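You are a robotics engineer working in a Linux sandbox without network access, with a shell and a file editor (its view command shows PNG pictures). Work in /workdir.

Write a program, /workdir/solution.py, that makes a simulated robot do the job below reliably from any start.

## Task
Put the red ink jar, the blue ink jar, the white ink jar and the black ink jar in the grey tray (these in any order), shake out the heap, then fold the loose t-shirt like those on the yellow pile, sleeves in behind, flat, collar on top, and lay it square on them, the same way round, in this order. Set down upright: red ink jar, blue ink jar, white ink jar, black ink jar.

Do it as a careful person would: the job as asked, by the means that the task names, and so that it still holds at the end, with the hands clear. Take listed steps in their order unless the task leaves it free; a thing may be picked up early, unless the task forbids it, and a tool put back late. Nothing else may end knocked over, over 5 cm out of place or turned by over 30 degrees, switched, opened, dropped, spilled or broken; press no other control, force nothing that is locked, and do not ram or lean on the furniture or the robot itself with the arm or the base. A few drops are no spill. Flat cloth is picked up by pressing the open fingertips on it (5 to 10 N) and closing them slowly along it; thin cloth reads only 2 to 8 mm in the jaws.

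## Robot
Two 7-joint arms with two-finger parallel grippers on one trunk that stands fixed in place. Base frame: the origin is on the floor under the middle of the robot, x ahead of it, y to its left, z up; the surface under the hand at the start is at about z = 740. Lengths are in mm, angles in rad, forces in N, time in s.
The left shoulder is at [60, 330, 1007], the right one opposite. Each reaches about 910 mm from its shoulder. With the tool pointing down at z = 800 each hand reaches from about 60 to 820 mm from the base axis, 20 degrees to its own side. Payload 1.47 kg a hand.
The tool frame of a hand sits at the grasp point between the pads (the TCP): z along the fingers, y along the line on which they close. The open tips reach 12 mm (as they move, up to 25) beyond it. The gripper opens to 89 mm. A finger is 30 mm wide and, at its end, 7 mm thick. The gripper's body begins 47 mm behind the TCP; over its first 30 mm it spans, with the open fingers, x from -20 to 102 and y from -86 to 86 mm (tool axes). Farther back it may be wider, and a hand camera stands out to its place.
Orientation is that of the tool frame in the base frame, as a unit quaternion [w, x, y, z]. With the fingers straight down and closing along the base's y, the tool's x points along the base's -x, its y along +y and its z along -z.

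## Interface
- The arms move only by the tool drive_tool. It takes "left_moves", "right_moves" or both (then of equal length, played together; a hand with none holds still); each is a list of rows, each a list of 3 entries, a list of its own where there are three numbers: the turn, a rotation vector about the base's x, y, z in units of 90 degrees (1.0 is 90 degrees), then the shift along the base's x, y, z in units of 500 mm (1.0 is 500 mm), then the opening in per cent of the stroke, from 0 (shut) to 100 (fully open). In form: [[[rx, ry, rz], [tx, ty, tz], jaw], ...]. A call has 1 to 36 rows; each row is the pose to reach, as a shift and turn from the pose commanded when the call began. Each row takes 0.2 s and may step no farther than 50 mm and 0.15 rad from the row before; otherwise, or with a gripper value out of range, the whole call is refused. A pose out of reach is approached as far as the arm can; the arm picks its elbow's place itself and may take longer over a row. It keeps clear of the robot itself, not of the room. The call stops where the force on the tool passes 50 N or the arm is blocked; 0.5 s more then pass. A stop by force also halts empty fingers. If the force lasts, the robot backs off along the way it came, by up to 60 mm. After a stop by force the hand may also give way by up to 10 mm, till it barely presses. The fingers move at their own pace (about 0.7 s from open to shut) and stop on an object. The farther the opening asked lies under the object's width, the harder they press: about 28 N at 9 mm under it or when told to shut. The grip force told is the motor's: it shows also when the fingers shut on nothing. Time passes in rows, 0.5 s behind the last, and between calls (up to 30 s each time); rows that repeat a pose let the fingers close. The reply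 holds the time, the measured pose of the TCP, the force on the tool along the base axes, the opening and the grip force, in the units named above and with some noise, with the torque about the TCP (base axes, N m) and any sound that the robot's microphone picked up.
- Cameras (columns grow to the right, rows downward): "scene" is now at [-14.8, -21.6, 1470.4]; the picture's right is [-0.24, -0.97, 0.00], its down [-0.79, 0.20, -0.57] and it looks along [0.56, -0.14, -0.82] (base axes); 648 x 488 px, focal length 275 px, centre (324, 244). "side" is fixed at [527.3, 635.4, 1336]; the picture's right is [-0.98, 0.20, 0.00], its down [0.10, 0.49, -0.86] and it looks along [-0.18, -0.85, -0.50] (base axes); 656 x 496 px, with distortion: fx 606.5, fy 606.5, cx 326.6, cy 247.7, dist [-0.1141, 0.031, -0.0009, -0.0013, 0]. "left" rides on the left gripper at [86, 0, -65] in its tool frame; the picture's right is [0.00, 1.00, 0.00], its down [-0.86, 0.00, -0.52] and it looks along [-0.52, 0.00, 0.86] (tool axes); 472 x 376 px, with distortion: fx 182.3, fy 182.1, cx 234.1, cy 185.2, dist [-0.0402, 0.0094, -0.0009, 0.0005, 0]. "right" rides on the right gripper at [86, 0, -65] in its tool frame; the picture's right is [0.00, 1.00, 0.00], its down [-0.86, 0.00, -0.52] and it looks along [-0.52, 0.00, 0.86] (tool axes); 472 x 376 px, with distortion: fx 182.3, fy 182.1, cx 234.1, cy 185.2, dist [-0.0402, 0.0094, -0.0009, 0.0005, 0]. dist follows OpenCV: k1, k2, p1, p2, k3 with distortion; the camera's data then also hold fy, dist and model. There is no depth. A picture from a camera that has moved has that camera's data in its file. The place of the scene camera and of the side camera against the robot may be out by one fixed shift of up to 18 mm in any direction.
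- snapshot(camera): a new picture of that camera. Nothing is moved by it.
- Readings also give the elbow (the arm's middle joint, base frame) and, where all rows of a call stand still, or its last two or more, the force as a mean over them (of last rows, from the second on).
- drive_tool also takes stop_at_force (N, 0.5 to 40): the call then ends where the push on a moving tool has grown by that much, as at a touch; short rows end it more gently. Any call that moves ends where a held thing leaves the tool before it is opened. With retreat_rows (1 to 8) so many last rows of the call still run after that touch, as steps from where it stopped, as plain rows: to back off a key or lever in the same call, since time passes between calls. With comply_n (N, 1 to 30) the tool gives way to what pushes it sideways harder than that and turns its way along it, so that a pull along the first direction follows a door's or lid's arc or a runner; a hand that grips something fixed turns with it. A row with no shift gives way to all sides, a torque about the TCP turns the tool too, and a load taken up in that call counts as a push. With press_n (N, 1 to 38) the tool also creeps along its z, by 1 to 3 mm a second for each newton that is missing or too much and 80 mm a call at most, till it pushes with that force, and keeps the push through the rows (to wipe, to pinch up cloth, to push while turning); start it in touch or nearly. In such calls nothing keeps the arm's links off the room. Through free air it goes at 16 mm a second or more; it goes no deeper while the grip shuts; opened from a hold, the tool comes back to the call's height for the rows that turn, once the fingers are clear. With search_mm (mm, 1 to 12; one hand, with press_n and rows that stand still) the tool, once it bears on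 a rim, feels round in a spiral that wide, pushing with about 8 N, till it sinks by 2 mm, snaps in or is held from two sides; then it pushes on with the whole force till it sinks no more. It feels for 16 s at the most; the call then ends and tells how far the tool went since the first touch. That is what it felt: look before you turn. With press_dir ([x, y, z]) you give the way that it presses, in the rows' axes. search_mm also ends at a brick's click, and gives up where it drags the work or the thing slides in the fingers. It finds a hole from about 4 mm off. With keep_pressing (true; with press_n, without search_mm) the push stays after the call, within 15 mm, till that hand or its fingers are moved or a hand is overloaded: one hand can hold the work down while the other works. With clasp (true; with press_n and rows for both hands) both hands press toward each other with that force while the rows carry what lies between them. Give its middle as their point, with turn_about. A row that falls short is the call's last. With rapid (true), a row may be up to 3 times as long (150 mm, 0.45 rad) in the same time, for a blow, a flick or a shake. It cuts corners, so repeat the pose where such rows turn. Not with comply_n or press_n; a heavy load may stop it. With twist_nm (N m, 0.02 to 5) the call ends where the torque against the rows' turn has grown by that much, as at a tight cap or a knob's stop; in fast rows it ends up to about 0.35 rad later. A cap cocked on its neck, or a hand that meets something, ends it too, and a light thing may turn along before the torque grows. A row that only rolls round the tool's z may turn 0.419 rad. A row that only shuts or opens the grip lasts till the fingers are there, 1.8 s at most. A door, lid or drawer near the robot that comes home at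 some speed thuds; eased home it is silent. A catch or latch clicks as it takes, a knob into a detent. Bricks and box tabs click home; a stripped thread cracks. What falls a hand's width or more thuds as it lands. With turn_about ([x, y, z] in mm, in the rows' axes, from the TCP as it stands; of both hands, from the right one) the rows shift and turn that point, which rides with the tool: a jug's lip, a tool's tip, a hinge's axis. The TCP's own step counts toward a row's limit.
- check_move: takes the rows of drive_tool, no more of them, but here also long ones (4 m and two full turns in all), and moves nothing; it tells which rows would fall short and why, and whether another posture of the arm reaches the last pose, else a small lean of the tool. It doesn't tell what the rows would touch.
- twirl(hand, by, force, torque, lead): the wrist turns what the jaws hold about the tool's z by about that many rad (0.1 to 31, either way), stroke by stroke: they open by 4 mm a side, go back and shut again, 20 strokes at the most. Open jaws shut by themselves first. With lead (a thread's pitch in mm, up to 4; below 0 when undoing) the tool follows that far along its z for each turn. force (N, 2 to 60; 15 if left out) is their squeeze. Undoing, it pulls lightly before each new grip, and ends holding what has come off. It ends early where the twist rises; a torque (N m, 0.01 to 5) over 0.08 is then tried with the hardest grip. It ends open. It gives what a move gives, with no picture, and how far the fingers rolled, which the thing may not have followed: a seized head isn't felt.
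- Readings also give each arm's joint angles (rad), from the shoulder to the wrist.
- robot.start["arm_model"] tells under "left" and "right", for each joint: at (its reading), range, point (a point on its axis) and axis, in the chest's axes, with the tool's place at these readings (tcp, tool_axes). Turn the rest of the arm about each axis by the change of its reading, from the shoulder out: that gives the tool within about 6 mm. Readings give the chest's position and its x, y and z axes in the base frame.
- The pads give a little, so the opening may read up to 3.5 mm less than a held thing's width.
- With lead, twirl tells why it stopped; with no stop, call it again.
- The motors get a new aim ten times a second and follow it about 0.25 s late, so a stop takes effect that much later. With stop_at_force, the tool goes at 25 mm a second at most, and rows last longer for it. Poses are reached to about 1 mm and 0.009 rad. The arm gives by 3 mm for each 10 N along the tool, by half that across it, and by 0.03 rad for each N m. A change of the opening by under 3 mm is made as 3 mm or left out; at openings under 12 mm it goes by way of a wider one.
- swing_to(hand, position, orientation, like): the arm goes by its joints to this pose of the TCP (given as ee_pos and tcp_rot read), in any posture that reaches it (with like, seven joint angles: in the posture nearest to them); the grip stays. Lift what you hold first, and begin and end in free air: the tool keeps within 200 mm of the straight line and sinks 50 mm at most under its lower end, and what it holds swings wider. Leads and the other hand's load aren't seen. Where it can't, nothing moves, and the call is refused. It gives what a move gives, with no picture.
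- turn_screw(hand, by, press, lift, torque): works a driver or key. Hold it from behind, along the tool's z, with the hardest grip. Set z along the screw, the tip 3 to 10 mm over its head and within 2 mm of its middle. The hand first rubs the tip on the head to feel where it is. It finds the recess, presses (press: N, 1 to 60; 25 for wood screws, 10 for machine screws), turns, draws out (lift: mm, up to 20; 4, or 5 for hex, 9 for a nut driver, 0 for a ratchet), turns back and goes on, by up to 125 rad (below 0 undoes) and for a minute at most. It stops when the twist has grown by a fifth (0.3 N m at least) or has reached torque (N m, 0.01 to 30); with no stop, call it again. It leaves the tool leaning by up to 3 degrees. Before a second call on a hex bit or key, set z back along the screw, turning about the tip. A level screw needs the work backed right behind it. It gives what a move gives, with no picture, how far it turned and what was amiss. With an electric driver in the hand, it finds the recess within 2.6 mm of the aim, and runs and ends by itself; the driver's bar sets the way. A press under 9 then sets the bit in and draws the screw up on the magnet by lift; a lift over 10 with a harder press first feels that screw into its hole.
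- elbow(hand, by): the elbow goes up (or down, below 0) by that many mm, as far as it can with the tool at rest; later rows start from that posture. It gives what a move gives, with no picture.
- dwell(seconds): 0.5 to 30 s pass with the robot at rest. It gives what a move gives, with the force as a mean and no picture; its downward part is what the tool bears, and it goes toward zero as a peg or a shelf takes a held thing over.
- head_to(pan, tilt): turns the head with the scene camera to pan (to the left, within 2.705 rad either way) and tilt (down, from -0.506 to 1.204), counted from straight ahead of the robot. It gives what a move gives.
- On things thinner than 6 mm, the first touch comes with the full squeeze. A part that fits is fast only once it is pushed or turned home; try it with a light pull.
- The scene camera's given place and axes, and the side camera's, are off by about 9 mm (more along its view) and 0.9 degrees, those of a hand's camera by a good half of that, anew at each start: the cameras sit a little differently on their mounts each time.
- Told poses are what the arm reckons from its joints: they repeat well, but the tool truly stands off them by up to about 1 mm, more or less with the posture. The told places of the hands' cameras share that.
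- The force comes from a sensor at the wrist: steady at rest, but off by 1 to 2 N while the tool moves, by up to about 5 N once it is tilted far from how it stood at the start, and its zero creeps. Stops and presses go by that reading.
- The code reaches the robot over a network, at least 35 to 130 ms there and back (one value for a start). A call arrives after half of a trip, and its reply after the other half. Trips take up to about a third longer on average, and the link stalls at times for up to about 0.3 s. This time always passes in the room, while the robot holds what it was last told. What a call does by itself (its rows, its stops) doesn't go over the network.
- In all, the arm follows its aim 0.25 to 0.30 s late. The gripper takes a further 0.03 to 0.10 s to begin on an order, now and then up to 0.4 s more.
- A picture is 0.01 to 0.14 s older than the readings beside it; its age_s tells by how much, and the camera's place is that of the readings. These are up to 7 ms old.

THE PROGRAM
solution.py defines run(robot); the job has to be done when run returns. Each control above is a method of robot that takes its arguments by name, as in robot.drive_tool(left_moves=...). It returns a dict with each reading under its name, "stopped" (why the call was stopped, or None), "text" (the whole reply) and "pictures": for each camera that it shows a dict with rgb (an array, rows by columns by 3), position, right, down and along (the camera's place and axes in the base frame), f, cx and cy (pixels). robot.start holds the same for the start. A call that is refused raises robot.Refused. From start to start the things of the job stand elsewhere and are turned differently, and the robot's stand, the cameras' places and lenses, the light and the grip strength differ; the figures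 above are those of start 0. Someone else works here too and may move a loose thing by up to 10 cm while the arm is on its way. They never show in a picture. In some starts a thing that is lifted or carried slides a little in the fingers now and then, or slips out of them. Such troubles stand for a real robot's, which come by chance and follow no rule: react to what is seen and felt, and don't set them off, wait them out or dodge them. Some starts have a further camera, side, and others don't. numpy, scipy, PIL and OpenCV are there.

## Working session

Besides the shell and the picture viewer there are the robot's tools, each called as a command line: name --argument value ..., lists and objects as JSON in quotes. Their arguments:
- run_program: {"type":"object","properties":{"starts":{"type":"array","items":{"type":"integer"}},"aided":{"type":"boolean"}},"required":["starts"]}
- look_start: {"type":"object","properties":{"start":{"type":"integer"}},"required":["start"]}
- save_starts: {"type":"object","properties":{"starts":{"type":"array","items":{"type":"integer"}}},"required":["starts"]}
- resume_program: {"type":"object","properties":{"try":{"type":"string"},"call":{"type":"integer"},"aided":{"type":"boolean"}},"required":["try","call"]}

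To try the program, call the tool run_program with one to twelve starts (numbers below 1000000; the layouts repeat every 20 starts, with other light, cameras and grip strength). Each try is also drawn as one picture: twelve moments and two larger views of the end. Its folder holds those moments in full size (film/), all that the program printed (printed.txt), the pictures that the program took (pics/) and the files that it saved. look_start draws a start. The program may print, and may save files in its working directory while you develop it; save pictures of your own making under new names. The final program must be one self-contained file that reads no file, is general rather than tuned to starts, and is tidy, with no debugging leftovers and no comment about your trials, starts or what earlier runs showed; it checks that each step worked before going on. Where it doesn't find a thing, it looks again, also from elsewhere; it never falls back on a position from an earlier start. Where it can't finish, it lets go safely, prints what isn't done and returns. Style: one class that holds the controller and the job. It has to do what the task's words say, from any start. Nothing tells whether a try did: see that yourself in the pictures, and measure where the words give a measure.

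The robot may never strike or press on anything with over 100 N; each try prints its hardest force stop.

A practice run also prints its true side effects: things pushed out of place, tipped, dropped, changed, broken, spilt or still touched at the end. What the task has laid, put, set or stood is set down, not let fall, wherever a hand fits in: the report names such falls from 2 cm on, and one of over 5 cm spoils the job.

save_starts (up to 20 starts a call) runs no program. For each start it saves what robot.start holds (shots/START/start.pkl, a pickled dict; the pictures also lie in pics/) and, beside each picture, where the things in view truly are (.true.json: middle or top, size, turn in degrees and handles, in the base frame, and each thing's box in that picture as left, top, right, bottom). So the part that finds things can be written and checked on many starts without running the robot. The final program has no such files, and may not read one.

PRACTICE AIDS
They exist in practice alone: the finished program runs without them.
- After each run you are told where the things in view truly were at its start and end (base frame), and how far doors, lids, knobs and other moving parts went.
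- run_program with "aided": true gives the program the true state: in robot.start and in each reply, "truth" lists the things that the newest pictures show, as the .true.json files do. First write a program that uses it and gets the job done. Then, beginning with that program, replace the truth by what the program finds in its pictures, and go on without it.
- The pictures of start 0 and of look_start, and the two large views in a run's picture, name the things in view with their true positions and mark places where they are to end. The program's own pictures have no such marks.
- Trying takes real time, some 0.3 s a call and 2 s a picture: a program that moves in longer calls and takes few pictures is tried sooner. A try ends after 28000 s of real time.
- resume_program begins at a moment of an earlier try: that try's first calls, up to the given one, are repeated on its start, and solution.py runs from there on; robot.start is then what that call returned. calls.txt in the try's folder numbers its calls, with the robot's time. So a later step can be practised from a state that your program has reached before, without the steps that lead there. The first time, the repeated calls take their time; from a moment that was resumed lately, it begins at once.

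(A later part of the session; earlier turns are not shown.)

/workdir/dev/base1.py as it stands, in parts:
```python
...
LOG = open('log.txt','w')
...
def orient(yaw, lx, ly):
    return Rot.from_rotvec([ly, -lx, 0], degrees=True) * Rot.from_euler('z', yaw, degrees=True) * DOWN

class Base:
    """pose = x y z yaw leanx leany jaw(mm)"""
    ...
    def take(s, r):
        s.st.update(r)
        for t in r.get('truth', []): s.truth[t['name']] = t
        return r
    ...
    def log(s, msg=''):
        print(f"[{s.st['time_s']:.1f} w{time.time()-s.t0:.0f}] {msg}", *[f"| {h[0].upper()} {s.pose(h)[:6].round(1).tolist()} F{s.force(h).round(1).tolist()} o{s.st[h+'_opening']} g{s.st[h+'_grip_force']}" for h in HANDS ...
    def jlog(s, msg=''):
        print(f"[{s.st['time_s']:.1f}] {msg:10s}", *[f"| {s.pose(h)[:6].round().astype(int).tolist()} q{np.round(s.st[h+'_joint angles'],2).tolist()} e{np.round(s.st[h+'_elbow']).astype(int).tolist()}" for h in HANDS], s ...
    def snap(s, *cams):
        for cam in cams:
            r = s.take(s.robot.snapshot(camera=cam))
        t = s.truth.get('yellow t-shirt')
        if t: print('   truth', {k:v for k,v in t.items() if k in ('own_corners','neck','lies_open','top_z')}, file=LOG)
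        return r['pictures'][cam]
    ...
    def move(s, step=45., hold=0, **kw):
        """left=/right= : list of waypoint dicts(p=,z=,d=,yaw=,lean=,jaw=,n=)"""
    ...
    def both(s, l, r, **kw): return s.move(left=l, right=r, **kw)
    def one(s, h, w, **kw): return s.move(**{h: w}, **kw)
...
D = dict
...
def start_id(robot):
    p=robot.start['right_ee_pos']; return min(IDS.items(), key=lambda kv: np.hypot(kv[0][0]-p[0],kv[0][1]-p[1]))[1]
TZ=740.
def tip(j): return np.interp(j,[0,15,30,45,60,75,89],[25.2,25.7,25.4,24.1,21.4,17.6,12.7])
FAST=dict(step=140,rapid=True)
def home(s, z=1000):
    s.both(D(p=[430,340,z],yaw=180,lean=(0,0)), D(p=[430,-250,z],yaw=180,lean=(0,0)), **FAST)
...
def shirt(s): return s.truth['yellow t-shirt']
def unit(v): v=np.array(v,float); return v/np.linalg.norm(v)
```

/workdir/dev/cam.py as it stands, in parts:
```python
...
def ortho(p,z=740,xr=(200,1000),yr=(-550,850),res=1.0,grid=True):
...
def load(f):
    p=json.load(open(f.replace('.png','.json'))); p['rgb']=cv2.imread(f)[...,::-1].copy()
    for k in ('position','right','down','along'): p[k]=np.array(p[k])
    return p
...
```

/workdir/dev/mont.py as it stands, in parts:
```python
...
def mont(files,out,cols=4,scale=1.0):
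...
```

```bash
cd /workdir && cat > dev/view.py <<'E'
import sys,glob,numpy as np,cv2
sys.path.insert(0,'/workdir/dev')
from cam import *; from mont import mont
def pics(d,cam=None): return [f for f in sorted(glob.glob(f'/workdir/runs/{d}/pics/*.png')) if '/000_' not in f and (cam is None or f.endswith(cam+'.png'))]
def lab(im,t): cv2.putText(im,t,(3,im.shape[0]-6),0,0.5,(255,255,0),1); return im
def crop(f,x0,x1,y0,y1,s=1): return lab(cv2.resize(cv2.imread(f)[y0:y1,x0:x1],None,fx=s,fy=s,interpolation=cv2.INTER_CUBIC),f.split('runs/')[1].replace('pics/',''))
def orth(f,**k): return lab(ortho(load(f),**k),f.split('runs/')[1].replace('pics/',''))
E
cd dev; python3 -c "
from view import *
ims=[]
for s in (0,1,2,3,6,7,11,13):
    P=pics(f'006_start{s}','scene')
    ims+=[crop(P[0],200,450,110,360),orth(P[1],z=743,xr=(280,830),yr=(-200,350),res=2.2),crop(P[2],200,450,90,340),orth(P[3],z=743,xr=(280,830),yr=(-200,350),res=2.2)]
mont(ims,'m1.png',8,1)
"
```

```text
(no output)
```

View /workdir/dev/m1.png

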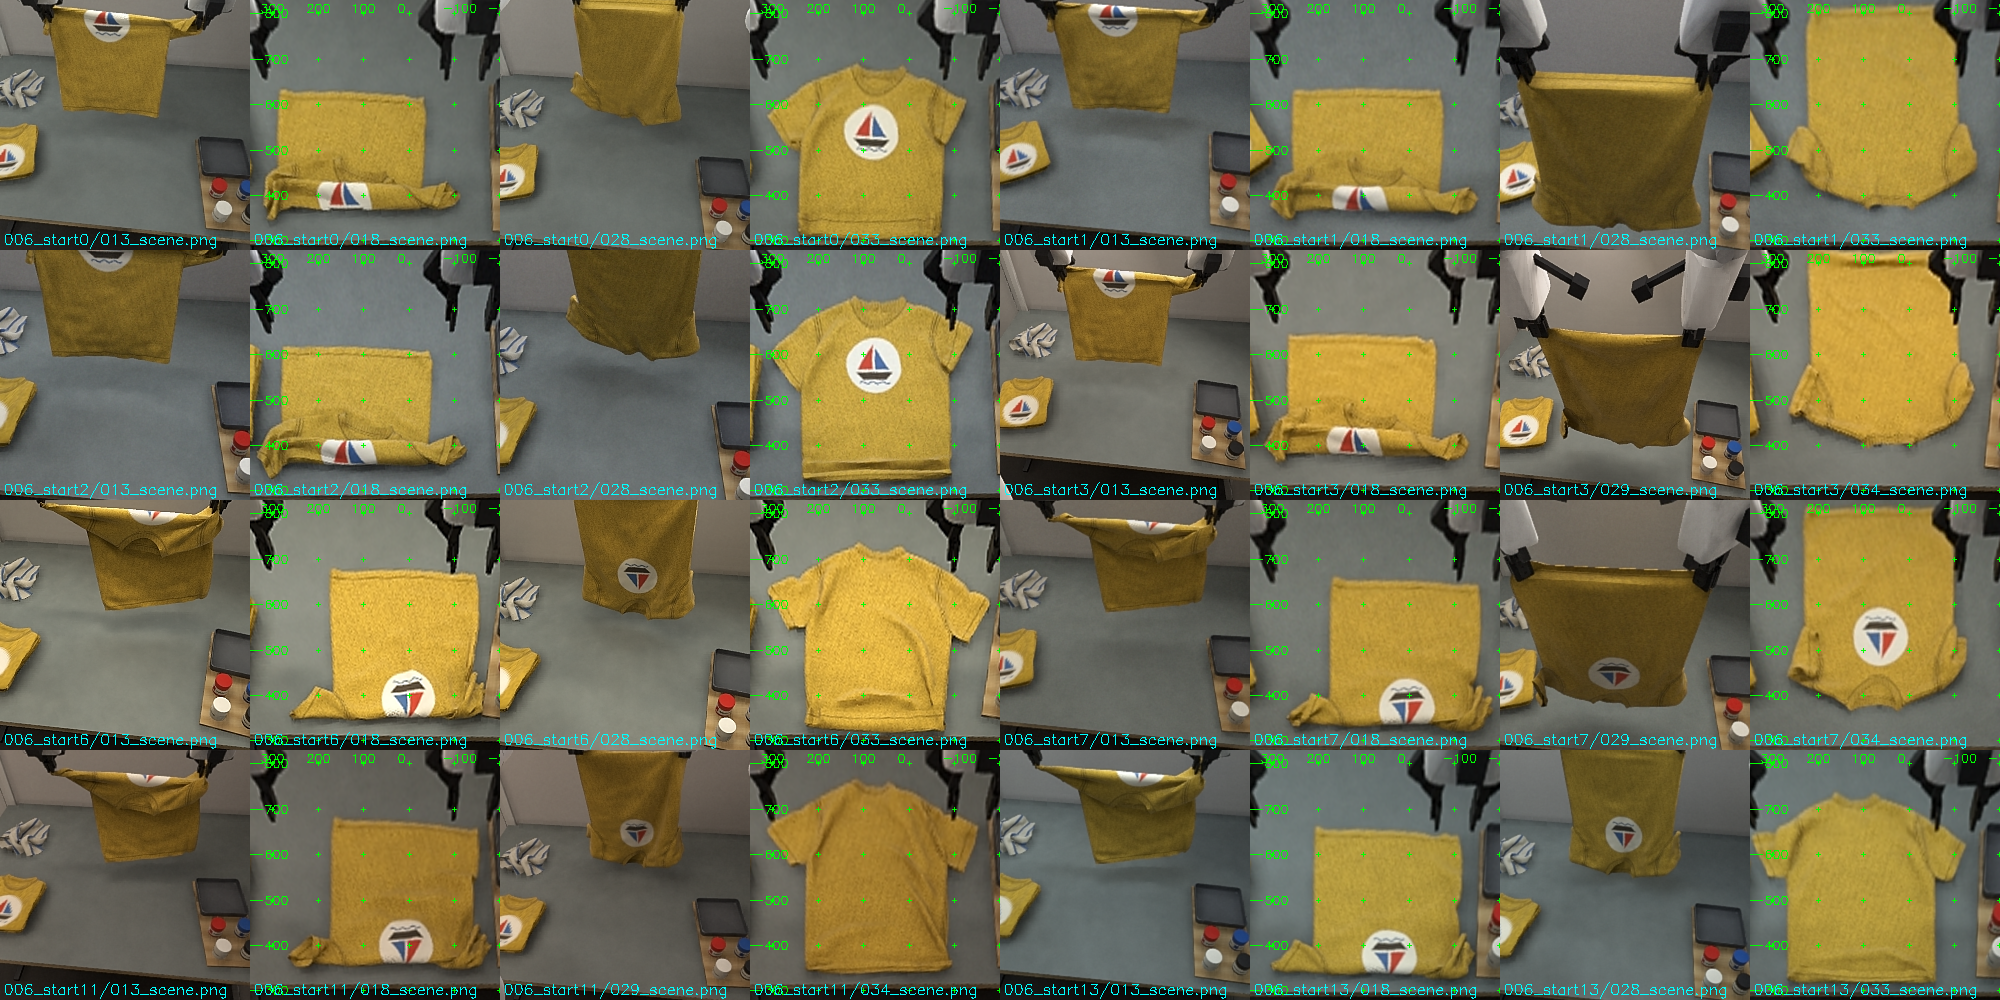

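```bash
cd /workdir/dev; python3 -c "
from view import *
ims=[]
for s in (0,13,3):
    ims+=[orth(pics(f'006_start{s}',c)[-1],z=743,xr=(280,830),yr=(-200,350),res=1.0) for c in ('left','right')]
    ims+=[crop(pics(f'006_start{s}','left')[1],110,360,130,376,2.2)]
mont(ims,'m1.png',3,1)
"; grep -h -E "pinched|laid |shaken" ../runs/006_start{1,2,3,11}/log.txt | cut -c1-170
```

```text
[12.4 w148] pinched | L [429.7, 340.1, 1000.0, 180.1, 0.0, -0.1] F[0.1, 0.0, 0.2] o88.7 g0.0 | R [585.7, 2.3, 769.4, 179.9, 0.3, 0.5] F[-0.5, 1.2, 6.1] o5.6 g2.7 
[23.3 w300] pinched | L [491.4, 161.7, 769.4, 179.8, 0.3, -0.3] F[0.2, -1.2, 6.5] o7.8 g11.4 | R [584.1, -50.3, 813.3, 179.5, 0.0, 0.3] F[-0.1, 0.1, 0.1] o3.7 g28.0 
[27.8 w386] shaken | L [678.3, 273.4, 1148.6, 179.8, 25.0, -0.1] F[-0.6, -4.8, 0.8] o7.8 g11.5 | R [680.2, -132.4, 1152.7, 179.8, 25.3, 0.2] F[-0.1, 4.6, 0.9] o3.7 g27.7 
[31.0 w448] laid | L [374.4, 275.6, 771.4, 179.5, 0.3, 0.1] F[0.9, -4.7, 6.7] o7.8 g11.9 | R [373.3, -133.2, 770.7, 179.8, 0.3, 0.2] F[0.5, 5.8, 1.5] o3.7 g28.4 
[44.0 w591] pinched | L [602.8, 242.9, 767.8, 178.6, 0.3, -0.2] F[-0.3, -3.4, 3.0] o3.7 g28.0 | R [597.4, -36.5, 767.7, 179.1, 0.1, 0.3] F[-0.3, 2.3, 3.0] o6.5 g5.1 
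[48.9 w644] shaken | L [378.4, 213.6, 1228.5, 180.0, 9.8, 0.0] F[-0.4, -4.3, 0.4] o3.7 g28.3 | R [378.1, -72.8, 1227.5, 180.2, 9.9, 0.0] F[-0.7, 4.1, 0.2] o6.5 g4.4 
[52.9 w674] laid | L [770.5, 210.9, 772.3, 180.3, 11.9, -0.1] F[0.3, -3.9, 0.1] o3.7 g28.1 | R [770.1, -72.8, 772.3, 180.1, 11.8, -0.1] F[0.5, 3.7, 0.3] o5.9 g4.5 
[13.0 w193] pinched | L [430.1, 339.9, 1000.3, 180.1, -0.0, 0.2] F[0.0, 0.0, -0.1] o88.7 g0.2 | R [584.7, 3.1, 769.0, 179.5, 0.3, 0.1] F[0.0, 0.8, 4.5] o4.0 g6.1 
[23.1 w378] pinched | L [491.4, 162.5, 768.9, 179.7, 0.6, -0.7] F[0.0, -0.3, 6.4] o7.8 g10.7 | R [584.2, -47.7, 815.0, 179.5, 0.1, -0.1] F[-0.2, 0.0, 0.0] o3.7 g4.4 
[27.5 w481] shaken | L [678.5, 273.0, 1148.7, 179.6, 24.8, 0.3] F[-1.2, -3.0, -0.6] o7.8 g10.9 | R [679.6, -132.3, 1153.6, 179.6, 25.3, 0.3] F[-0.1, 3.9, -0.1] o4.3 g7.4 
[30.7 w540] laid | L [373.1, 276.2, 770.8, 179.8, 0.0, 0.1] F[1.0, -5.7, 3.2] o8.1 g12.7 | R [374.5, -134.3, 769.9, 179.7, 0.3, 0.1] F[0.5, 5.5, 1.7] o4.7 g7.3 
[39.9 w640] pinched | L [600.5, 250.5, 766.7, 86.7, -0.0, -0.2] F[-0.7, -0.2, 3.7] o3.1 g28.1 | R [583.8, -37.6, 767.3, 266.5, -0.2, 0.3] F[-0.4, 0.0, 3.4] o3.7 g27.5 
[43.6 w688] shaken | L [778.6, 214.0, 1210.3, 89.9, 35.1, -0.1] F[-1.4, 1.6, -0.3] o3.1 g28.4 | R [734.1, -74.6, 1224.5, 269.8, 35.2, -0.2] F[0.2, -0.7, -0.4] o3.1 g28.2 
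[47.8 w721] laid | L [331.7, 214.2, 771.7, 90.1, -0.0, 0.2] F[1.0, -0.1, 3.5] o3.1 g27.5 | R [330.7, -74.0, 772.1, 269.9, 0.0, 0.2] F[0.6, -0.2, 3.4] o3.7 g27.9 
[12.1 w151] pinched | L [430.0, 340.0, 1000.4, 179.8, 0.1, 0.2] F[0.1, 0.2, 0.1] o88.8 g0.2 | R [585.5, 1.9, 768.4, 179.8, 0.6, 0.3] F[0.5, 0.9, 5.4] o4.8 g5.3 
[22.0 w332] pinched | L [490.5, 162.8, 768.7, 180.1, 0.3, -0.7] F[0.7, -0.4, 4.8] o7.6 g10.4 | R [583.8, -49.5, 813.6, 179.8, 0.2, 0.1] F[0.3, 0.3, -0.5] o4.4 g4.3 
[26.3 w424] shaken | L [678.2, 272.8, 1149.3, 180.0, 24.8, 0.2] F[0.0, -4.7, -0.2] o7.6 g10.6 | R [680.3, -132.7, 1153.3, 180.1, 25.2, 0.3] F[0.7, 4.6, 0.0] o5.2 g6.6 
[29.5 w494] laid | L [375.2, 275.9, 771.7, 179.7, 0.2, -0.1] F[0.6, -5.2, 6.3] o8.0 g10.7 | R [373.9, -133.5, 770.4, 180.2, 0.5, 0.0] F[1.2, 5.8, 2.3] o3.6 g28.0 
[49.0 w700] pinched | L [601.0, 251.5, 766.8, 87.7, 0.0, 0.2] F[-0.9, 0.4, 3.7] o5.6 g2.8 | R [589.7, -30.2, 767.0, 267.4, -0.2, 0.3] F[0.9, 0.3, 3.4] o4.0 g27.8 
[55.2 w748] shaken | L [380.6, 212.3, 1227.0, 89.9, 10.0, 0.1] F[0.2, -0.5, -0.6] o3.2 g28.2 | R [380.0, -70.8, 1227.6, 269.8, 10.1, -0.3] F[0.7, 0.3, -0.5] o4.0 g28.0 
[60.0 w789] laid | L [769.3, 210.6, 773.2, 90.1, 12.0, -0.3] F[0.2, -0.4, -0.5] o3.2 g27.9 | R [769.5, -71.7, 771.8, 270.0, 11.9, 0.1] F[0.5, 0.8, 0.0] o4.0 g28.0 
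[13.2 w181] pinched | L [429.8, 340.3, 1000.1, 179.9, 0.1, -0.1] F[0.1, 0.0, 0.3] o88.8 g0.0 | R [585.4, 7.1, 770.8, 179.9, 0.5, 0.6] F[0.0, 1.5, 7.5] o8.0 g6.2 
[18.4 w272] pinched | L [489.9, 165.3, 767.6, 179.8, 0.3, -0.1] F[-0.3, -0.5, 5.3] o2.0 g25.4 | R [583.9, -45.8, 814.7, 179.9, 0.0, 0.1] F[-0.1, 0.4, -0.1] o7.5 g5.4 
[22.7 w345] shaken | L [677.6, 276.1, 1150.9, 180.1, 24.7, -0.1] F[-0.5, -1.7, 1.2] o2.0 g24.9 | R [679.3, -133.1, 1152.8, 180.0, 25.1, 0.2] F[-1.3, 2.7, 0.9] o8.0 g7.1 
[25.9 w388] laid | L [371.8, 275.0, 768.2, 180.0, 0.1, 0.1] F[1.4, -1.7, 5.2] o2.0 g24.9 | R [372.9, -135.4, 770.1, 179.5, 0.1, -0.3] F[1.5, 1.1, 6.5] o8.0 g7.0 
[40.4 w533] pinched | L [633.6, 151.4, 767.9, 85.4, 0.3, -0.0] F[0.3, -0.5, 4.2] o3.2 g25.2 | R [610.3, -137.7, 767.3, 265.5, -0.1, 0.2] F[-0.9, -0.1, 3.7] o6.5 g2.6 
[45.5 w598] shaken | L [779.4, 216.2, 1204.9, 90.1, 34.5, 0.3] F[0.1, -0.2, -0.2] o2.8 g24.7 | R [735.0, -75.4, 1221.7, 270.3, 35.0, -0.2] F[-0.2, 0.8, -0.1] o3.5 g25.0 
[49.7 w652] laid | L [329.7, 215.5, 772.9, 90.2, 0.1, -0.2] F[0.4, -0.1, 0.8] o2.8 g24.7 | R [330.3, -75.5, 773.0, 270.0, 0.2, -0.2] F[0.3, -0.1, 1.6] o3.5 g24.8 
```

View /workdir/dev/m1.png

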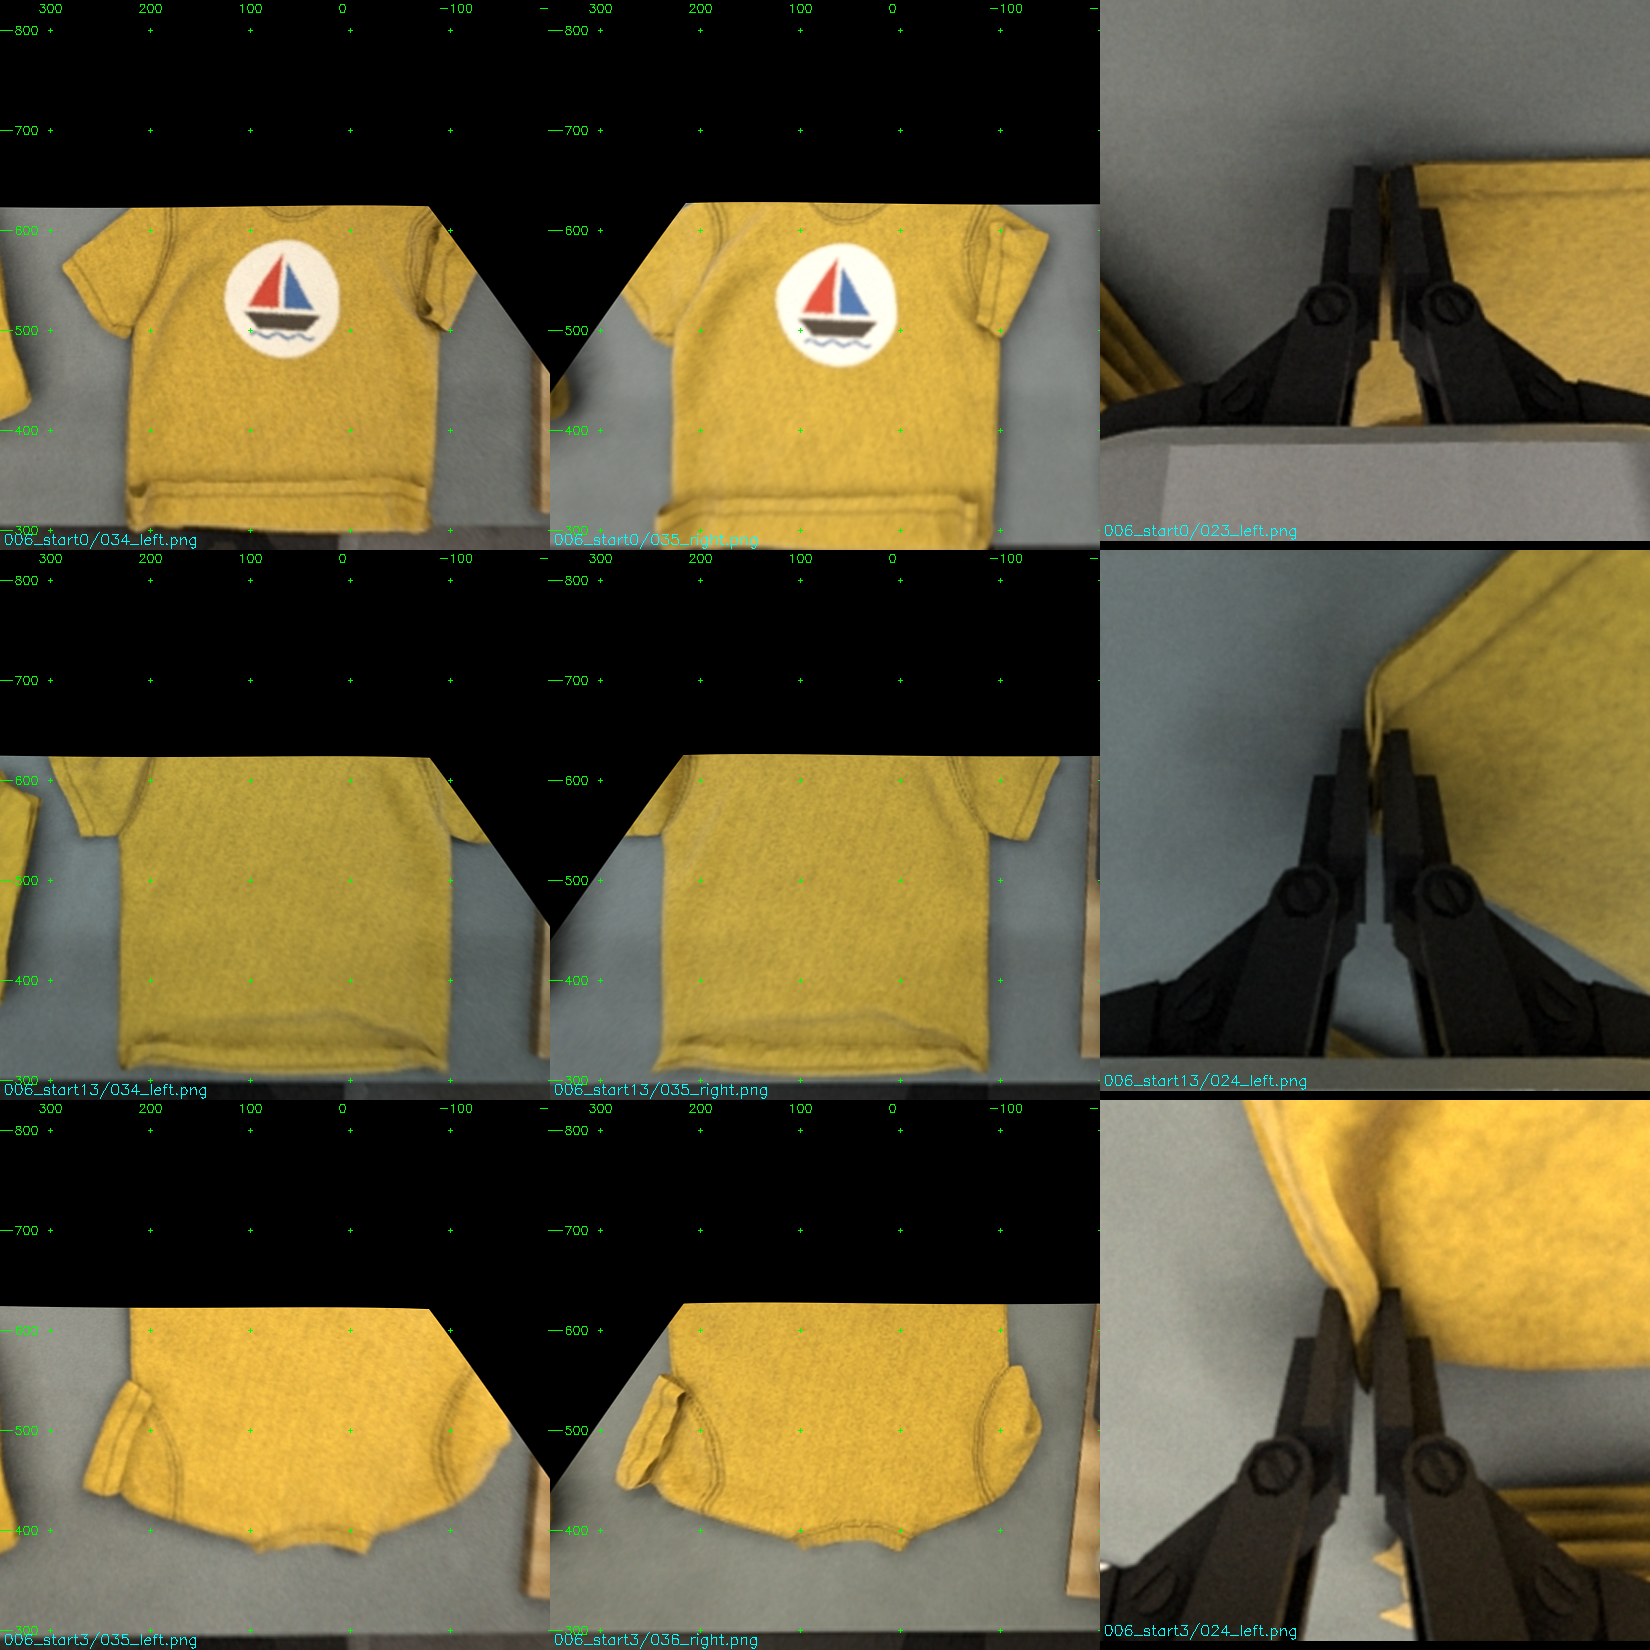

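```bash
cd /workdir && cat >> dev/base1.py <<'E'
def nyaw(n, near):
    """yaw (nearest `near`) whose closing line lies along n"""
    a = np.degrees(np.arctan2(n[1], n[0])) + 90
    return near + (a-near+90) % 180 - 90
def tcp_for(tipxyz, yaw, lean, jaw, low=True):
    """TCP such that the middle between the tips is over xy and the lowest finger corner is at z"""
    R = orient(yaw, *lean).as_matrix()
    drop = -(R[2,2]*tip(jaw)) + abs(R[2,0])*13 + abs(R[2,1])*(jaw/2+5)
    return np.array([*(np.array(tipxyz[:2]) - R[:2,2]*tip(jaw)), tipxyz[2]+drop])
def W(xy, h, yaw, lean, jaw, **k):
    return D(p=tcp_for([*xy, TZ+h], yaw, lean, jaw), yaw=yaw, lean=lean, jaw=jaw, **k)
def edge(s, G, jaw=36, bite=18, hz=70, h=0., mode=0):
    """G: hand -> (edge point, outward normal, yaw near, lean)"""
    A={}; B={}; out={}
    for hand,(E,n,near,lean) in G.items():
        y = nyaw(n, near); c0 = E+n*(jaw/2-bite); c1 = E-n*bite
        A[hand] = [W(c0,hz,y,lean,jaw), W(c0,14,y,lean,jaw)]
        if mode==0: B[hand] = [W(c0,h,y,lean,jaw,n=2), D(), W(c1,h,y,lean,0), D(), D()]
        else: B[hand] = [W(c0,h,y,lean,jaw,n=2), D(), W((c0+c1)/2,h,y,lean,jaw/2), W(c1,h,y,lean,0), D()]
        out[hand] = (c1, y, lean)
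    s.move(**A, **FAST); s.move(**B); s.log('edge')
    return out
E
cat > dev/exp.py <<'E'
def lookat(s, yc=80):
    s.both(D(p=[610,yc+170,1020],yaw=180,lean=(10,0),jaw=60), D(p=[610,yc-170,1020],yaw=180,lean=(10,0),jaw=60), **FAST); s.snap('left','right')
def letgo(s, dirs, jaw=30):
    s.move(**{h:[D(jaw=jaw,d=[*(np.array(d)*jaw/2),2]),D(),D(d=[*(np.array(d)*12),25]),D(d=[0,0,45])] for h,d in dirs.items()})
def arc(c0, c1, y, lean, h1, peak=0.75, n=8, lean1=None):
    r = np.linalg.norm(c1-c0)/2; out=[]; lean=np.array(lean,float); lean1=lean if lean1 is None else np.array(lean1,float)
    for i in range(1,n+1):
        a = np.pi*i/n; f = 0.5*((1-np.cos(a))/2) + 0.5*i/n
        out.append(W(c0+(c1-c0)*f, peak*r*np.sin(a)+h1*i/n, y, tuple(lean+(lean1-lean)*f), 0))
    return out
def run(robot):
    s = Base(robot); k = start_id(robot)
    s.take(robot.head_to(pan=0.1, tilt=0.85))
    home(s)
    # side-fold way, closing mode, carry way
    SF, MODE, CW = {0:('two',0,'side35'), 1:('two',1,'endmid'), 2:('one',0,'foldmid'), 3:('one',1,'side20'), 5:('two',0,'end2'), 8:('two',0,'foldmid'), 10:('two',1,'sidemid'), 12:('one',0,'endmid')}[k]
    t = shirt(s); c = np.array(t['centre'][:2]); S = sorted([np.array(p[:2]) for p in t['own_corners'][2:]], key=lambda p:-p[1])
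    edge(s, {'right':(S[1]+[0,-12],np.array([0,-1.]),180,(0,0)), 'left':(S[0]+[0,12],np.array([0,1.]),180,(0,0))}, jaw=45, bite=35, h=3, hz=110, mode=MODE)
    yc=85
    f = lambda sg: [D(p=[540,yc+sg*160,950]), D(p=[650,yc+sg*195,1130],lean=(25,0)),D(),D(d=[0,0,-60]),D(d=[0,0,60]),D(), D(p=[640,yc+sg*195,1080]), D(p=[400,yc+sg*195,820],lean=(0,0),n=6), D(p=[350,yc+sg*195,775],n=2)]
    s.both(f(1), f(-1), step=80, rapid=True); s.log('laid')
    letgo(s, {'left':(0,1),'right':(0,-1)}); s.snap('scene')
    t = shirt(s); H = sorted([np.array(p[:2]) for p in t['own_corners'][:2]], key=lambda p:-p[1])
    e = unit(H[0]-H[1]); n = np.array([-e[1],e[0]]); n *= -np.sign(n@(np.array(t['centre'][:2])-H[0]))
    ins = 14
    g = edge(s, {'left':(H[0]-e*ins,n,90,(0,0)), 'right':(H[1]+e*ins,n,270,(0,0))}, mode=MODE)
    w = (np.linalg.norm(H[0]-H[1])-2*ins)/2+1
    x0 = 340
    f = lambda sg: [D(p=[520,yc+sg*w,950],yaw=180-90*sg), D(p=[x0+60,yc+sg*w,1230],lean=(10,0)), D(d=[0,0,-40]), D(d=[0,0,40]), D(), D(p=[x0-10,yc+sg*w,1200],n=3), D(), D(p=[x0+10,yc+sg*w,1165],n=2), D(p=[x0+80,yc+sg*w,1110],n=2), D(p=[x0+350,yc+sg*w,815],n=7), D(p=[x0+395,yc+sg*w,772],n=2)]
    s.both(f(1), f(-1), step=90, rapid=True); s.log('laid')
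    letgo(s, {'left':(1,0),'right':(1,0)})
    lookat(s)
    t = shirt(s); H = sorted([np.array(p[:2]) for p in t['own_corners'][:2]], key=lambda p:-p[1]); S = sorted([np.array(p[:2]) for p in t['own_corners'][2:]], key=lambda p:-p[1])
    O = (H[0]+H[1])/2; v = unit(np.array(t['neck'][:2])-O); u = np.array([v[1],-v[0]]); P = lambda a,b: O+u*a+v*b
    hw = abs((H[0]-H[1])@u)/2
    print('flat', hw*2, [((p-O)@u,(p-O)@v) for p in S+[np.array(t['neck'][:2])]], file=LOG)
    UF = 92
    for sg, own, oth in ((-1,'right','left'),(1,'left','right')):
        Sp = S[0 if sg>0 else 1]; us = max(abs((Sp-O)@u),165); vs = (Sp-O)@v-15
        slv = (P(sg*us,vs), u*sg, 180, (0,0))
        if SF=='two':
            hem = (P(sg*hw,17), u*sg, 180, (22,0)); hh = oth
            g = edge(s, {own:slv, hh:hem}, mode=MODE)
            s.move(**{own:[W(P(sg*205,300),25,g[own][1],(0,0),0)]+arc(P(sg*205,300),P(sg*(2*UF-205),300),g[own][1],(0,0),8), hh:[D()]+arc(g[hh][0],P(sg*(2*UF-hw+18),17),g[hh][1],(22,0),5)}); s.log('folded')
            letgo(s, {own:-u*sg, hh:-u*sg})
        else:
            g = edge(s, {own:slv}, mode=MODE)
            s.move(**{own:[W(P(sg*205,300),25,g[own][1],(0,0),0)]+arc(P(sg*205,300),P(sg*(2*UF-205),300),g[own][1],(0,0),8)}); s.log('folded')
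            letgo(s, {own:-u*sg}); s.snap('scene')
            Hp = sorted([np.array(p[:2]) for p in shirt(s)['own_corners'][:2]], key=lambda p:-p[1]*sg)[0]
            g = edge(s, {own:(Hp+v*17, u*sg, 180, (8,0))}, mode=MODE)
            s.move(**{own:arc(g[own][0],P(sg*(2*UF-hw+18),17),g[own][1],(8,0),5,n=5)}); s.log('folded')
            letgo(s, {own:-u*sg})
        lookat(s)
    VT = 400; VF = 195
    g = edge(s, {'left':(P(74,VT),v,270,(0,0)), 'right':(P(-74,VT),v,90,(0,0))}, jaw=45, bite=25, h=2, mode=MODE)
    s.move(**{h:arc(g[h][0],P(sg*74,2*VF-VT+25),g[h][1],(0,0),14,n=12,lean1=(20,0)) for h,sg in (('left',1),('right',-1))}); s.log('half'); s.jlog()
    letgo(s, {'left':-v,'right':-v}, jaw=35)
    lookat(s); s.snap('scene')
    up = lambda: D(d=[-60,0,120])
    if CW in ('side35','side20','sidemid'):
        L = 20 if CW=='side20' else 35; vv = 45 if CW!='sidemid' else 90
        edge(s, {'left':(P(95,vv),u,180,(0,-L)), 'right':(P(-95,vv),-u,180,(0,L))}, jaw=50, bite=30, mode=MODE); s.snap('left','side')
        s.both([up(),up()],[up(),up()])
    elif CW=='end2':
        edge(s, {'left':(P(70,-10),-v,270,(0,0)), 'right':(P(-70,-10),-v,90,(10,0))}, jaw=70, bite=55, h=5, mode=MODE); s.snap('left','side')
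        s.both([up(),up()],[up(),up()])
    elif CW=='endmid':
        edge(s, {'left':(P(0,0),-v,90,(0,0))}, jaw=70, bite=50, h=3, mode=MODE); s.snap('left','right','side')
        s.one('left',[up(),D(d=[-120,0,130])])
    else:
        edge(s, {'left':(P(0,VF+5),v,270,(30,0))}, jaw=55, bite=35, mode=MODE); s.snap('left','right','side')
        s.one('left',[D(d=[0,0,120]),D(d=[0,0,130])])
    s.log('lifted'); s.snap('scene','side','right')
E
cat dev/base1.py dev/exp.py > solution.py
```

```text
(no output)
```

run_program --starts '[0,1,2,3,5,8,10,12]' --aided true

```text
start 0: the program ran to its end; ended at 72 s after 44 calls; force stops 0; side effects: print tee is still touched; picture: runs/007_start0/film.png
truly, at the start (base frame, mm): red ink jar middle [425.0, -236.0, 774.0], turned -179.0 degrees; jar tray top [556.0, -273.0, 753.0], turned -89.0 degrees; blue ink jar middle [427.0, -316.0, 774.0], turned -139.0 degrees; white ink jar middle [353.0, -237.0, 774.0], turned -99.0 degrees; black ink jar middle [355.0, -317.0, 774.0], turned -59.0 degrees; yellow t-shirt middle [539.0, 93.0, 772.0], its own corners (two of the hem, then the upper outer ends) [[460.0, 89.0, 741.0], [532.0, 97.0, 741.0], [588.0, -5.0, 741.0], [484.0, 170.0, 741.0]], the middle of its top edge [623.0, 71.0, 745.0], 21% lying open; jar board middle [476.0, -275.0, 744.0], turned -89.0 degrees; grey tray middle [556.0, -273.0, 761.0], turned -89.0 degrees
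truly, at the end (base frame, mm): red ink jar middle [425.0, -236.0, 774.0], turned -179.0 degrees; jar tray top [556.0, -273.0, 753.0], turned -89.0 degrees; blue ink jar middle [427.0, -316.0, 774.0], turned -139.0 degrees; white ink jar middle [353.0, -237.0, 774.0], turned -99.0 degrees; black ink jar middle [355.0, -317.0, 774.0], turned -59.0 degrees; yellow t-shirt middle [564.0, 70.0, 922.0], its own corners (two of the hem, then the upper outer ends) [[640.0, 58.0, 771.0], [630.0, 22.0, 938.0], [534.0, 54.0, 911.0], [571.0, 152.0, 917.0]], the middle of its top edge [592.0, 83.0, 952.0], 17% lying open; folded yellow t-shirt middle [509.0, 425.0, 771.0], turned -74.0 degrees; folded yellow t-shirt middle [518.0, 437.0, 750.0], turned -77.0 degrees; grey tray middle [556.0, -273.0, 761.0], turned -89.0 degrees; jar board middle [476.0, -275.0, 744.0], turned -89.0 degrees

start 1: the program ran to its end; ended at 75 s after 45 calls; force stops 0; side effects: print tee is still touched; picture: runs/007_start1/film.png
truly, at the start (base frame, mm): red ink jar middle [438.0, -223.0, 774.0], turned 175.0 degrees; jar tray top [564.0, -274.0, 753.0], turned -95.0 degrees; blue ink jar middle [431.0, -303.0, 774.0], turned -145.0 degrees; white ink jar middle [366.0, -217.0, 774.0], turned -105.0 degrees; black ink jar middle [359.0, -297.0, 774.0], turned -65.0 degrees; yellow t-shirt middle [539.0, 93.0, 772.0], its own corners (two of the hem, then the upper outer ends) [[460.0, 89.0, 741.0], [532.0, 97.0, 741.0], [588.0, -5.0, 741.0], [484.0, 170.0, 741.0]], the middle of its top edge [623.0, 71.0, 745.0], 21% lying open; jar board middle [484.0, -267.0, 744.0], turned -95.0 degrees; grey tray middle [564.0, -274.0, 761.0], turned -95.0 degrees
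truly, at the end (base frame, mm): red ink jar middle [438.0, -223.0, 774.0], turned 175.0 degrees; jar tray top [564.0, -274.0, 753.0], turned -95.0 degrees; blue ink jar middle [431.0, -303.0, 774.0], turned -145.0 degrees; white ink jar middle [366.0, -217.0, 774.0], turned -105.0 degrees; black ink jar middle [359.0, -297.0, 774.0], turned -65.0 degrees; yellow t-shirt middle [517.0, 89.0, 931.0], its own corners (two of the hem, then the upper outer ends) [[543.0, 93.0, 907.0], [520.0, 67.0, 1002.0], [509.0, 62.0, 951.0], [573.0, 135.0, 836.0]], the middle of its top edge [535.0, 53.0, 992.0], 12% lying open; grey tray middle [564.0, -274.0, 761.0], turned -95.0 degrees; jar board middle [484.0, -267.0, 744.0], turned -95.0 degrees; folded yellow t-shirt middle [523.0, 434.0, 771.0], turned -61.0 degrees; folded yellow t-shirt middle [527.0, 433.0, 750.0], turned -63.0 degrees

start 2: the program ran to its end; ended at 88 s after 55 calls; force stops 0; side effects: print tee is still touched; picture: runs/007_start2/film.png
truly, at the start (base frame, mm): red ink jar middle [446.0, -232.0, 774.0], turned -178.0 degrees; jar tray top [577.0, -268.0, 753.0], turned -88.0 degrees; blue ink jar middle [448.0, -312.0, 774.0], turned -138.0 degrees; white ink jar middle [374.0, -234.0, 774.0], turned -98.0 degrees; black ink jar middle [376.0, -314.0, 774.0], turned -58.0 degrees; yellow t-shirt middle [539.0, 93.0, 772.0], its own corners (two of the hem, then the upper outer ends) [[460.0, 89.0, 741.0], [532.0, 97.0, 741.0], [588.0, -5.0, 741.0], [484.0, 170.0, 741.0]], the middle of its top edge [623.0, 71.0, 745.0], 21% lying open; jar board middle [497.0, -270.0, 744.0], turned -88.0 degrees; grey tray middle [577.0, -268.0, 761.0], turned -88.0 degrees
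truly, at the end (base frame, mm): red ink jar middle [446.0, -232.0, 774.0], turned -178.0 degrees; jar tray top [577.0, -268.0, 753.0], turned -88.0 degrees; blue ink jar middle [448.0, -312.0, 774.0], turned -138.0 degrees; white ink jar middle [374.0, -234.0, 774.0], turned -98.0 degrees; black ink jar middle [376.0, -314.0, 774.0], turned -58.0 degrees; yellow t-shirt middle [583.0, 97.0, 862.0], its own corners (two of the hem, then the upper outer ends) [[515.0, 91.0, 747.0], [569.0, 44.0, 802.0], [593.0, 137.0, 827.0], [562.0, 148.0, 741.0]], the middle of its top edge [592.0, 44.0, 772.0], 13% lying open; grey tray middle [577.0, -268.0, 761.0], turned -88.0 degrees; jar board middle [497.0, -270.0, 744.0], turned -88.0 degrees; folded yellow t-shirt middle [511.0, 402.0, 771.0], turned -92.0 degrees; folded yellow t-shirt middle [521.0, 403.0, 750.0], turned -95.0 degrees

start 3: the program ran to its end; ended at 87 s after 54 calls; force stops 0; side effects: print tee is still touched; picture: runs/007_start3/film.png
truly, at the start (base frame, mm): red ink jar middle [442.0, -215.0, 774.0], turned 174.0 degrees; jar tray top [568.0, -267.0, 753.0], turned -96.0 degrees; blue ink jar middle [434.0, -294.0, 774.0], turned -146.0 degrees; white ink jar middle [371.0, -207.0, 774.0], turned -106.0 degrees; black ink jar middle [363.0, -287.0, 774.0], turned -66.0 degrees; yellow t-shirt middle [539.0, 93.0, 772.0], its own corners (two of the hem, then the upper outer ends) [[460.0, 89.0, 741.0], [532.0, 97.0, 741.0], [588.0, -5.0, 741.0], [484.0, 170.0, 741.0]], the middle of its top edge [623.0, 71.0, 745.0], 21% lying open; jar board middle [488.0, -259.0, 744.0], turned -96.0 degrees; grey tray middle [568.0, -267.0, 761.0], turned -96.0 degrees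; folded yellow t-shirt middle [486.0, 422.0, 771.0], turned -78.0 degrees; folded yellow t-shirt middle [497.0, 434.0, 750.0], turned -81.0 degrees
truly, at the end (base frame, mm): red ink jar middle [442.0, -215.0, 774.0], turned 174.0 degrees; jar tray top [568.0, -267.0, 753.0], turned -96.0 degrees; blue ink jar middle [434.0, -294.0, 774.0], turned -146.0 degrees; white ink jar middle [371.0, -207.0, 774.0], turned -106.0 degrees; black ink jar middle [363.0, -287.0, 774.0], turned -66.0 degrees; yellow t-shirt middle [564.0, 106.0, 934.0], its own corners (two of the hem, then the upper outer ends) [[636.0, 176.0, 993.0], [565.0, -10.0, 945.0], [570.0, 116.0, 931.0], [592.0, 73.0, 940.0]], the middle of its top edge [562.0, 156.0, 986.0], 18% lying open; folded yellow t-shirt middle [486.0, 422.0, 771.0], turned -78.0 degrees; grey tray middle [568.0, -267.0, 761.0], turned -96.0 degrees; folded yellow t-shirt middle [497.0, 434.0, 750.0], turned -81.0 degrees; jar board middle [488.0, -259.0, 744.0], turned -96.0 degrees

start 5: the program ran to its end; ended at 69 s after 44 calls; force stops 0; side effects: print tee is still touched; picture: runs/007_start5/film.png
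truly, at the start (base frame, mm): red ink jar middle [446.0, -219.0, 774.0], turned 177.0 degrees; jar tray top [573.0, -266.0, 753.0], turned -93.0 degrees; blue ink jar middle [441.0, -298.0, 774.0], turned -143.0 degrees; white ink jar middle [374.0, -214.0, 774.0], turned -103.0 degrees; black ink jar middle [369.0, -294.0, 774.0], turned -63.0 degrees; yellow t-shirt middle [539.0, 93.0, 772.0], its own corners (two of the hem, then the upper outer ends) [[460.0, 89.0, 741.0], [532.0, 97.0, 741.0], [588.0, -5.0, 741.0], [484.0, 170.0, 741.0]], the middle of its top edge [623.0, 71.0, 745.0], 21% lying open; jar board middle [493.0, -261.0, 744.0], turned -93.0 degrees; grey tray middle [573.0, -266.0, 761.0], turned -93.0 degrees
truly, at the end (base frame, mm): red ink jar middle [446.0, -219.0, 774.0], turned 177.0 degrees; jar tray top [573.0, -266.0, 753.0], turned -93.0 degrees; blue ink jar middle [441.0, -298.0, 774.0], turned -143.0 degrees; white ink jar middle [374.0, -214.0, 774.0], turned -103.0 degrees; black ink jar middle [369.0, -294.0, 774.0], turned -63.0 degrees; yellow t-shirt middle [575.0, 101.0, 938.0], its own corners (two of the hem, then the upper outer ends) [[613.0, 202.0, 997.0], [605.0, 55.0, 973.0], [575.0, 85.0, 968.0], [563.0, 197.0, 952.0]], the middle of its top edge [631.0, 68.0, 956.0], 15% lying open; folded yellow t-shirt middle [503.0, 423.0, 771.0], turned -95.0 degrees; grey tray middle [573.0, -266.0, 761.0], turned -93.0 degrees; folded yellow t-shirt middle [513.0, 421.0, 750.0], turned -97.0 degrees; jar board middle [493.0, -261.0, 744.0], turned -93.0 degrees

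start 8: the program ran to its end; ended at 71 s after 45 calls; force stops 0; side effects: none; picture: runs/007_start8/film.png
truly, at the start (base frame, mm): red ink jar middle [437.0, -246.0, 774.0], turned -174.0 degrees; jar tray top [570.0, -272.0, 753.0], turned -84.0 degrees; blue ink jar middle [445.0, -326.0, 774.0], turned -134.0 degrees; white ink jar middle [365.0, -254.0, 774.0], turned -94.0 degrees; black ink jar middle [374.0, -333.0, 774.0], turned -54.0 degrees; yellow t-shirt middle [539.0, 93.0, 772.0], its own corners (two of the hem, then the upper outer ends) [[460.0, 89.0, 741.0], [532.0, 97.0, 741.0], [588.0, -5.0, 741.0], [484.0, 170.0, 741.0]], the middle of its top edge [623.0, 71.0, 745.0], 21% lying open; jar board middle [491.0, -281.0, 744.0], turned -84.0 degrees; grey tray middle [570.0, -272.0, 761.0], turned -84.0 degrees
truly, at the end (base frame, mm): red ink jar middle [437.0, -246.0, 774.0], turned -174.0 degrees; jar tray top [570.0, -272.0, 753.0], turned -84.0 degrees; blue ink jar middle [445.0, -326.0, 774.0], turned -134.0 degrees; white ink jar middle [365.0, -254.0, 774.0], turned -94.0 degrees; black ink jar middle [374.0, -333.0, 774.0], turned -54.0 degrees; yellow t-shirt middle [694.0, 91.0, 755.0], its own corners (two of the hem, then the upper outer ends) [[719.0, 230.0, 742.0], [770.0, 51.0, 748.0], [747.0, 75.0, 746.0], [692.0, 249.0, 744.0]], the middle of its top edge [726.0, 38.0, 768.0], 31% lying open; grey tray middle [570.0, -272.0, 761.0], turned -84.0 degrees; jar board middle [491.0, -281.0, 744.0], turned -84.0 degrees; folded yellow t-shirt middle [508.0, 433.0, 771.0], turned -88.0 degrees; folded yellow t-shirt middle [518.0, 437.0, 750.0], turned -91.0 degrees

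start 10: the program ran to its end; ended at 72 s after 44 calls; force stops 0; side effects: print tee is still touched; picture: runs/007_start10/film.png
truly, at the start (base frame, mm): red ink jar middle [446.0, -243.0, 774.0], turned -169.0 degrees; jar tray top [581.0, -257.0, 753.0], turned -79.0 degrees; blue ink jar middle [461.0, -321.0, 774.0], turned -129.0 degrees; white ink jar middle [375.0, -257.0, 774.0], turned -89.0 degrees; black ink jar middle [391.0, -335.0, 774.0], turned -49.0 degrees; yellow t-shirt middle [539.0, 93.0, 772.0], its own corners (two of the hem, then the upper outer ends) [[460.0, 89.0, 741.0], [532.0, 97.0, 741.0], [588.0, -5.0, 741.0], [484.0, 170.0, 741.0]], the middle of its top edge [623.0, 71.0, 745.0], 21% lying open; jar board middle [503.0, -273.0, 744.0], turned -79.0 degrees; grey tray middle [581.0, -257.0, 761.0], turned -79.0 degrees
truly, at the end (base frame, mm): red ink jar middle [446.0, -243.0, 774.0], turned -169.0 degrees; jar tray top [581.0, -257.0, 753.0], turned -79.0 degrees; blue ink jar middle [461.0, -321.0, 774.0], turned -129.0 degrees; white ink jar middle [375.0, -257.0, 774.0], turned -89.0 degrees; black ink jar middle [391.0, -335.0, 774.0], turned -49.0 degrees; yellow t-shirt middle [550.0, 64.0, 917.0], its own corners (two of the hem, then the upper outer ends) [[556.0, 105.0, 763.0], [588.0, -5.0, 885.0], [551.0, 68.0, 821.0], [517.0, 146.0, 894.0]], the middle of its top edge [619.0, 35.0, 849.0], 18% lying open; folded yellow t-shirt middle [511.0, 417.0, 771.0], turned -82.0 degrees; folded yellow t-shirt middle [523.0, 427.0, 750.0], turned -85.0 degrees; grey tray middle [581.0, -257.0, 761.0], turned -79.0 degrees; jar board middle [503.0, -273.0, 744.0], turned -79.0 degrees

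start 12: the program ran to its end; ended at 86 s after 55 calls; force stops 0; side effects: print tee is still touched; picture: runs/007_start12/film.png
truly, at the start (base frame, mm): red ink jar middle [443.0, -224.0, 774.0], turned -174.0 degrees; jar tray top [577.0, -251.0, 753.0], turned -84.0 degrees; blue ink jar middle [452.0, -304.0, 774.0], turned -134.0 degrees; white ink jar middle [372.0, -232.0, 774.0], turned -94.0 degrees; black ink jar middle [380.0, -311.0, 774.0], turned -54.0 degrees; yellow t-shirt middle [539.0, 93.0, 772.0], its own corners (two of the hem, then the upper outer ends) [[460.0, 89.0, 741.0], [532.0, 97.0, 741.0], [588.0, -5.0, 741.0], [484.0, 170.0, 741.0]], the middle of its top edge [623.0, 71.0, 745.0], 21% lying open; jar board middle [497.0, -259.0, 744.0], turned -84.0 degrees; grey tray middle [577.0, -251.0, 761.0], turned -84.0 degrees
truly, at the end (base frame, mm): red ink jar middle [443.0, -224.0, 774.0], turned -174.0 degrees; jar tray top [577.0, -251.0, 753.0], turned -84.0 degrees; blue ink jar middle [452.0, -304.0, 774.0], turned -134.0 degrees; white ink jar middle [372.0, -232.0, 774.0], turned -94.0 degrees; black ink jar middle [380.0, -311.0, 774.0], turned -54.0 degrees; yellow t-shirt middle [513.0, 95.0, 919.0], its own corners (two of the hem, then the upper outer ends) [[580.0, 118.0, 883.0], [566.0, 70.0, 955.0], [519.0, 116.0, 937.0], [506.0, 67.0, 969.0]], the middle of its top edge [526.0, 162.0, 924.0], 13% lying open; grey tray middle [577.0, -251.0, 761.0], turned -84.0 degrees; jar board middle [497.0, -259.0, 744.0], turned -84.0 degrees; folded yellow t-shirt middle [506.0, 439.0, 771.0], turned -87.0 degrees; folded yellow t-shirt middle [517.0, 444.0, 750.0], turned -90.0 degrees
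```

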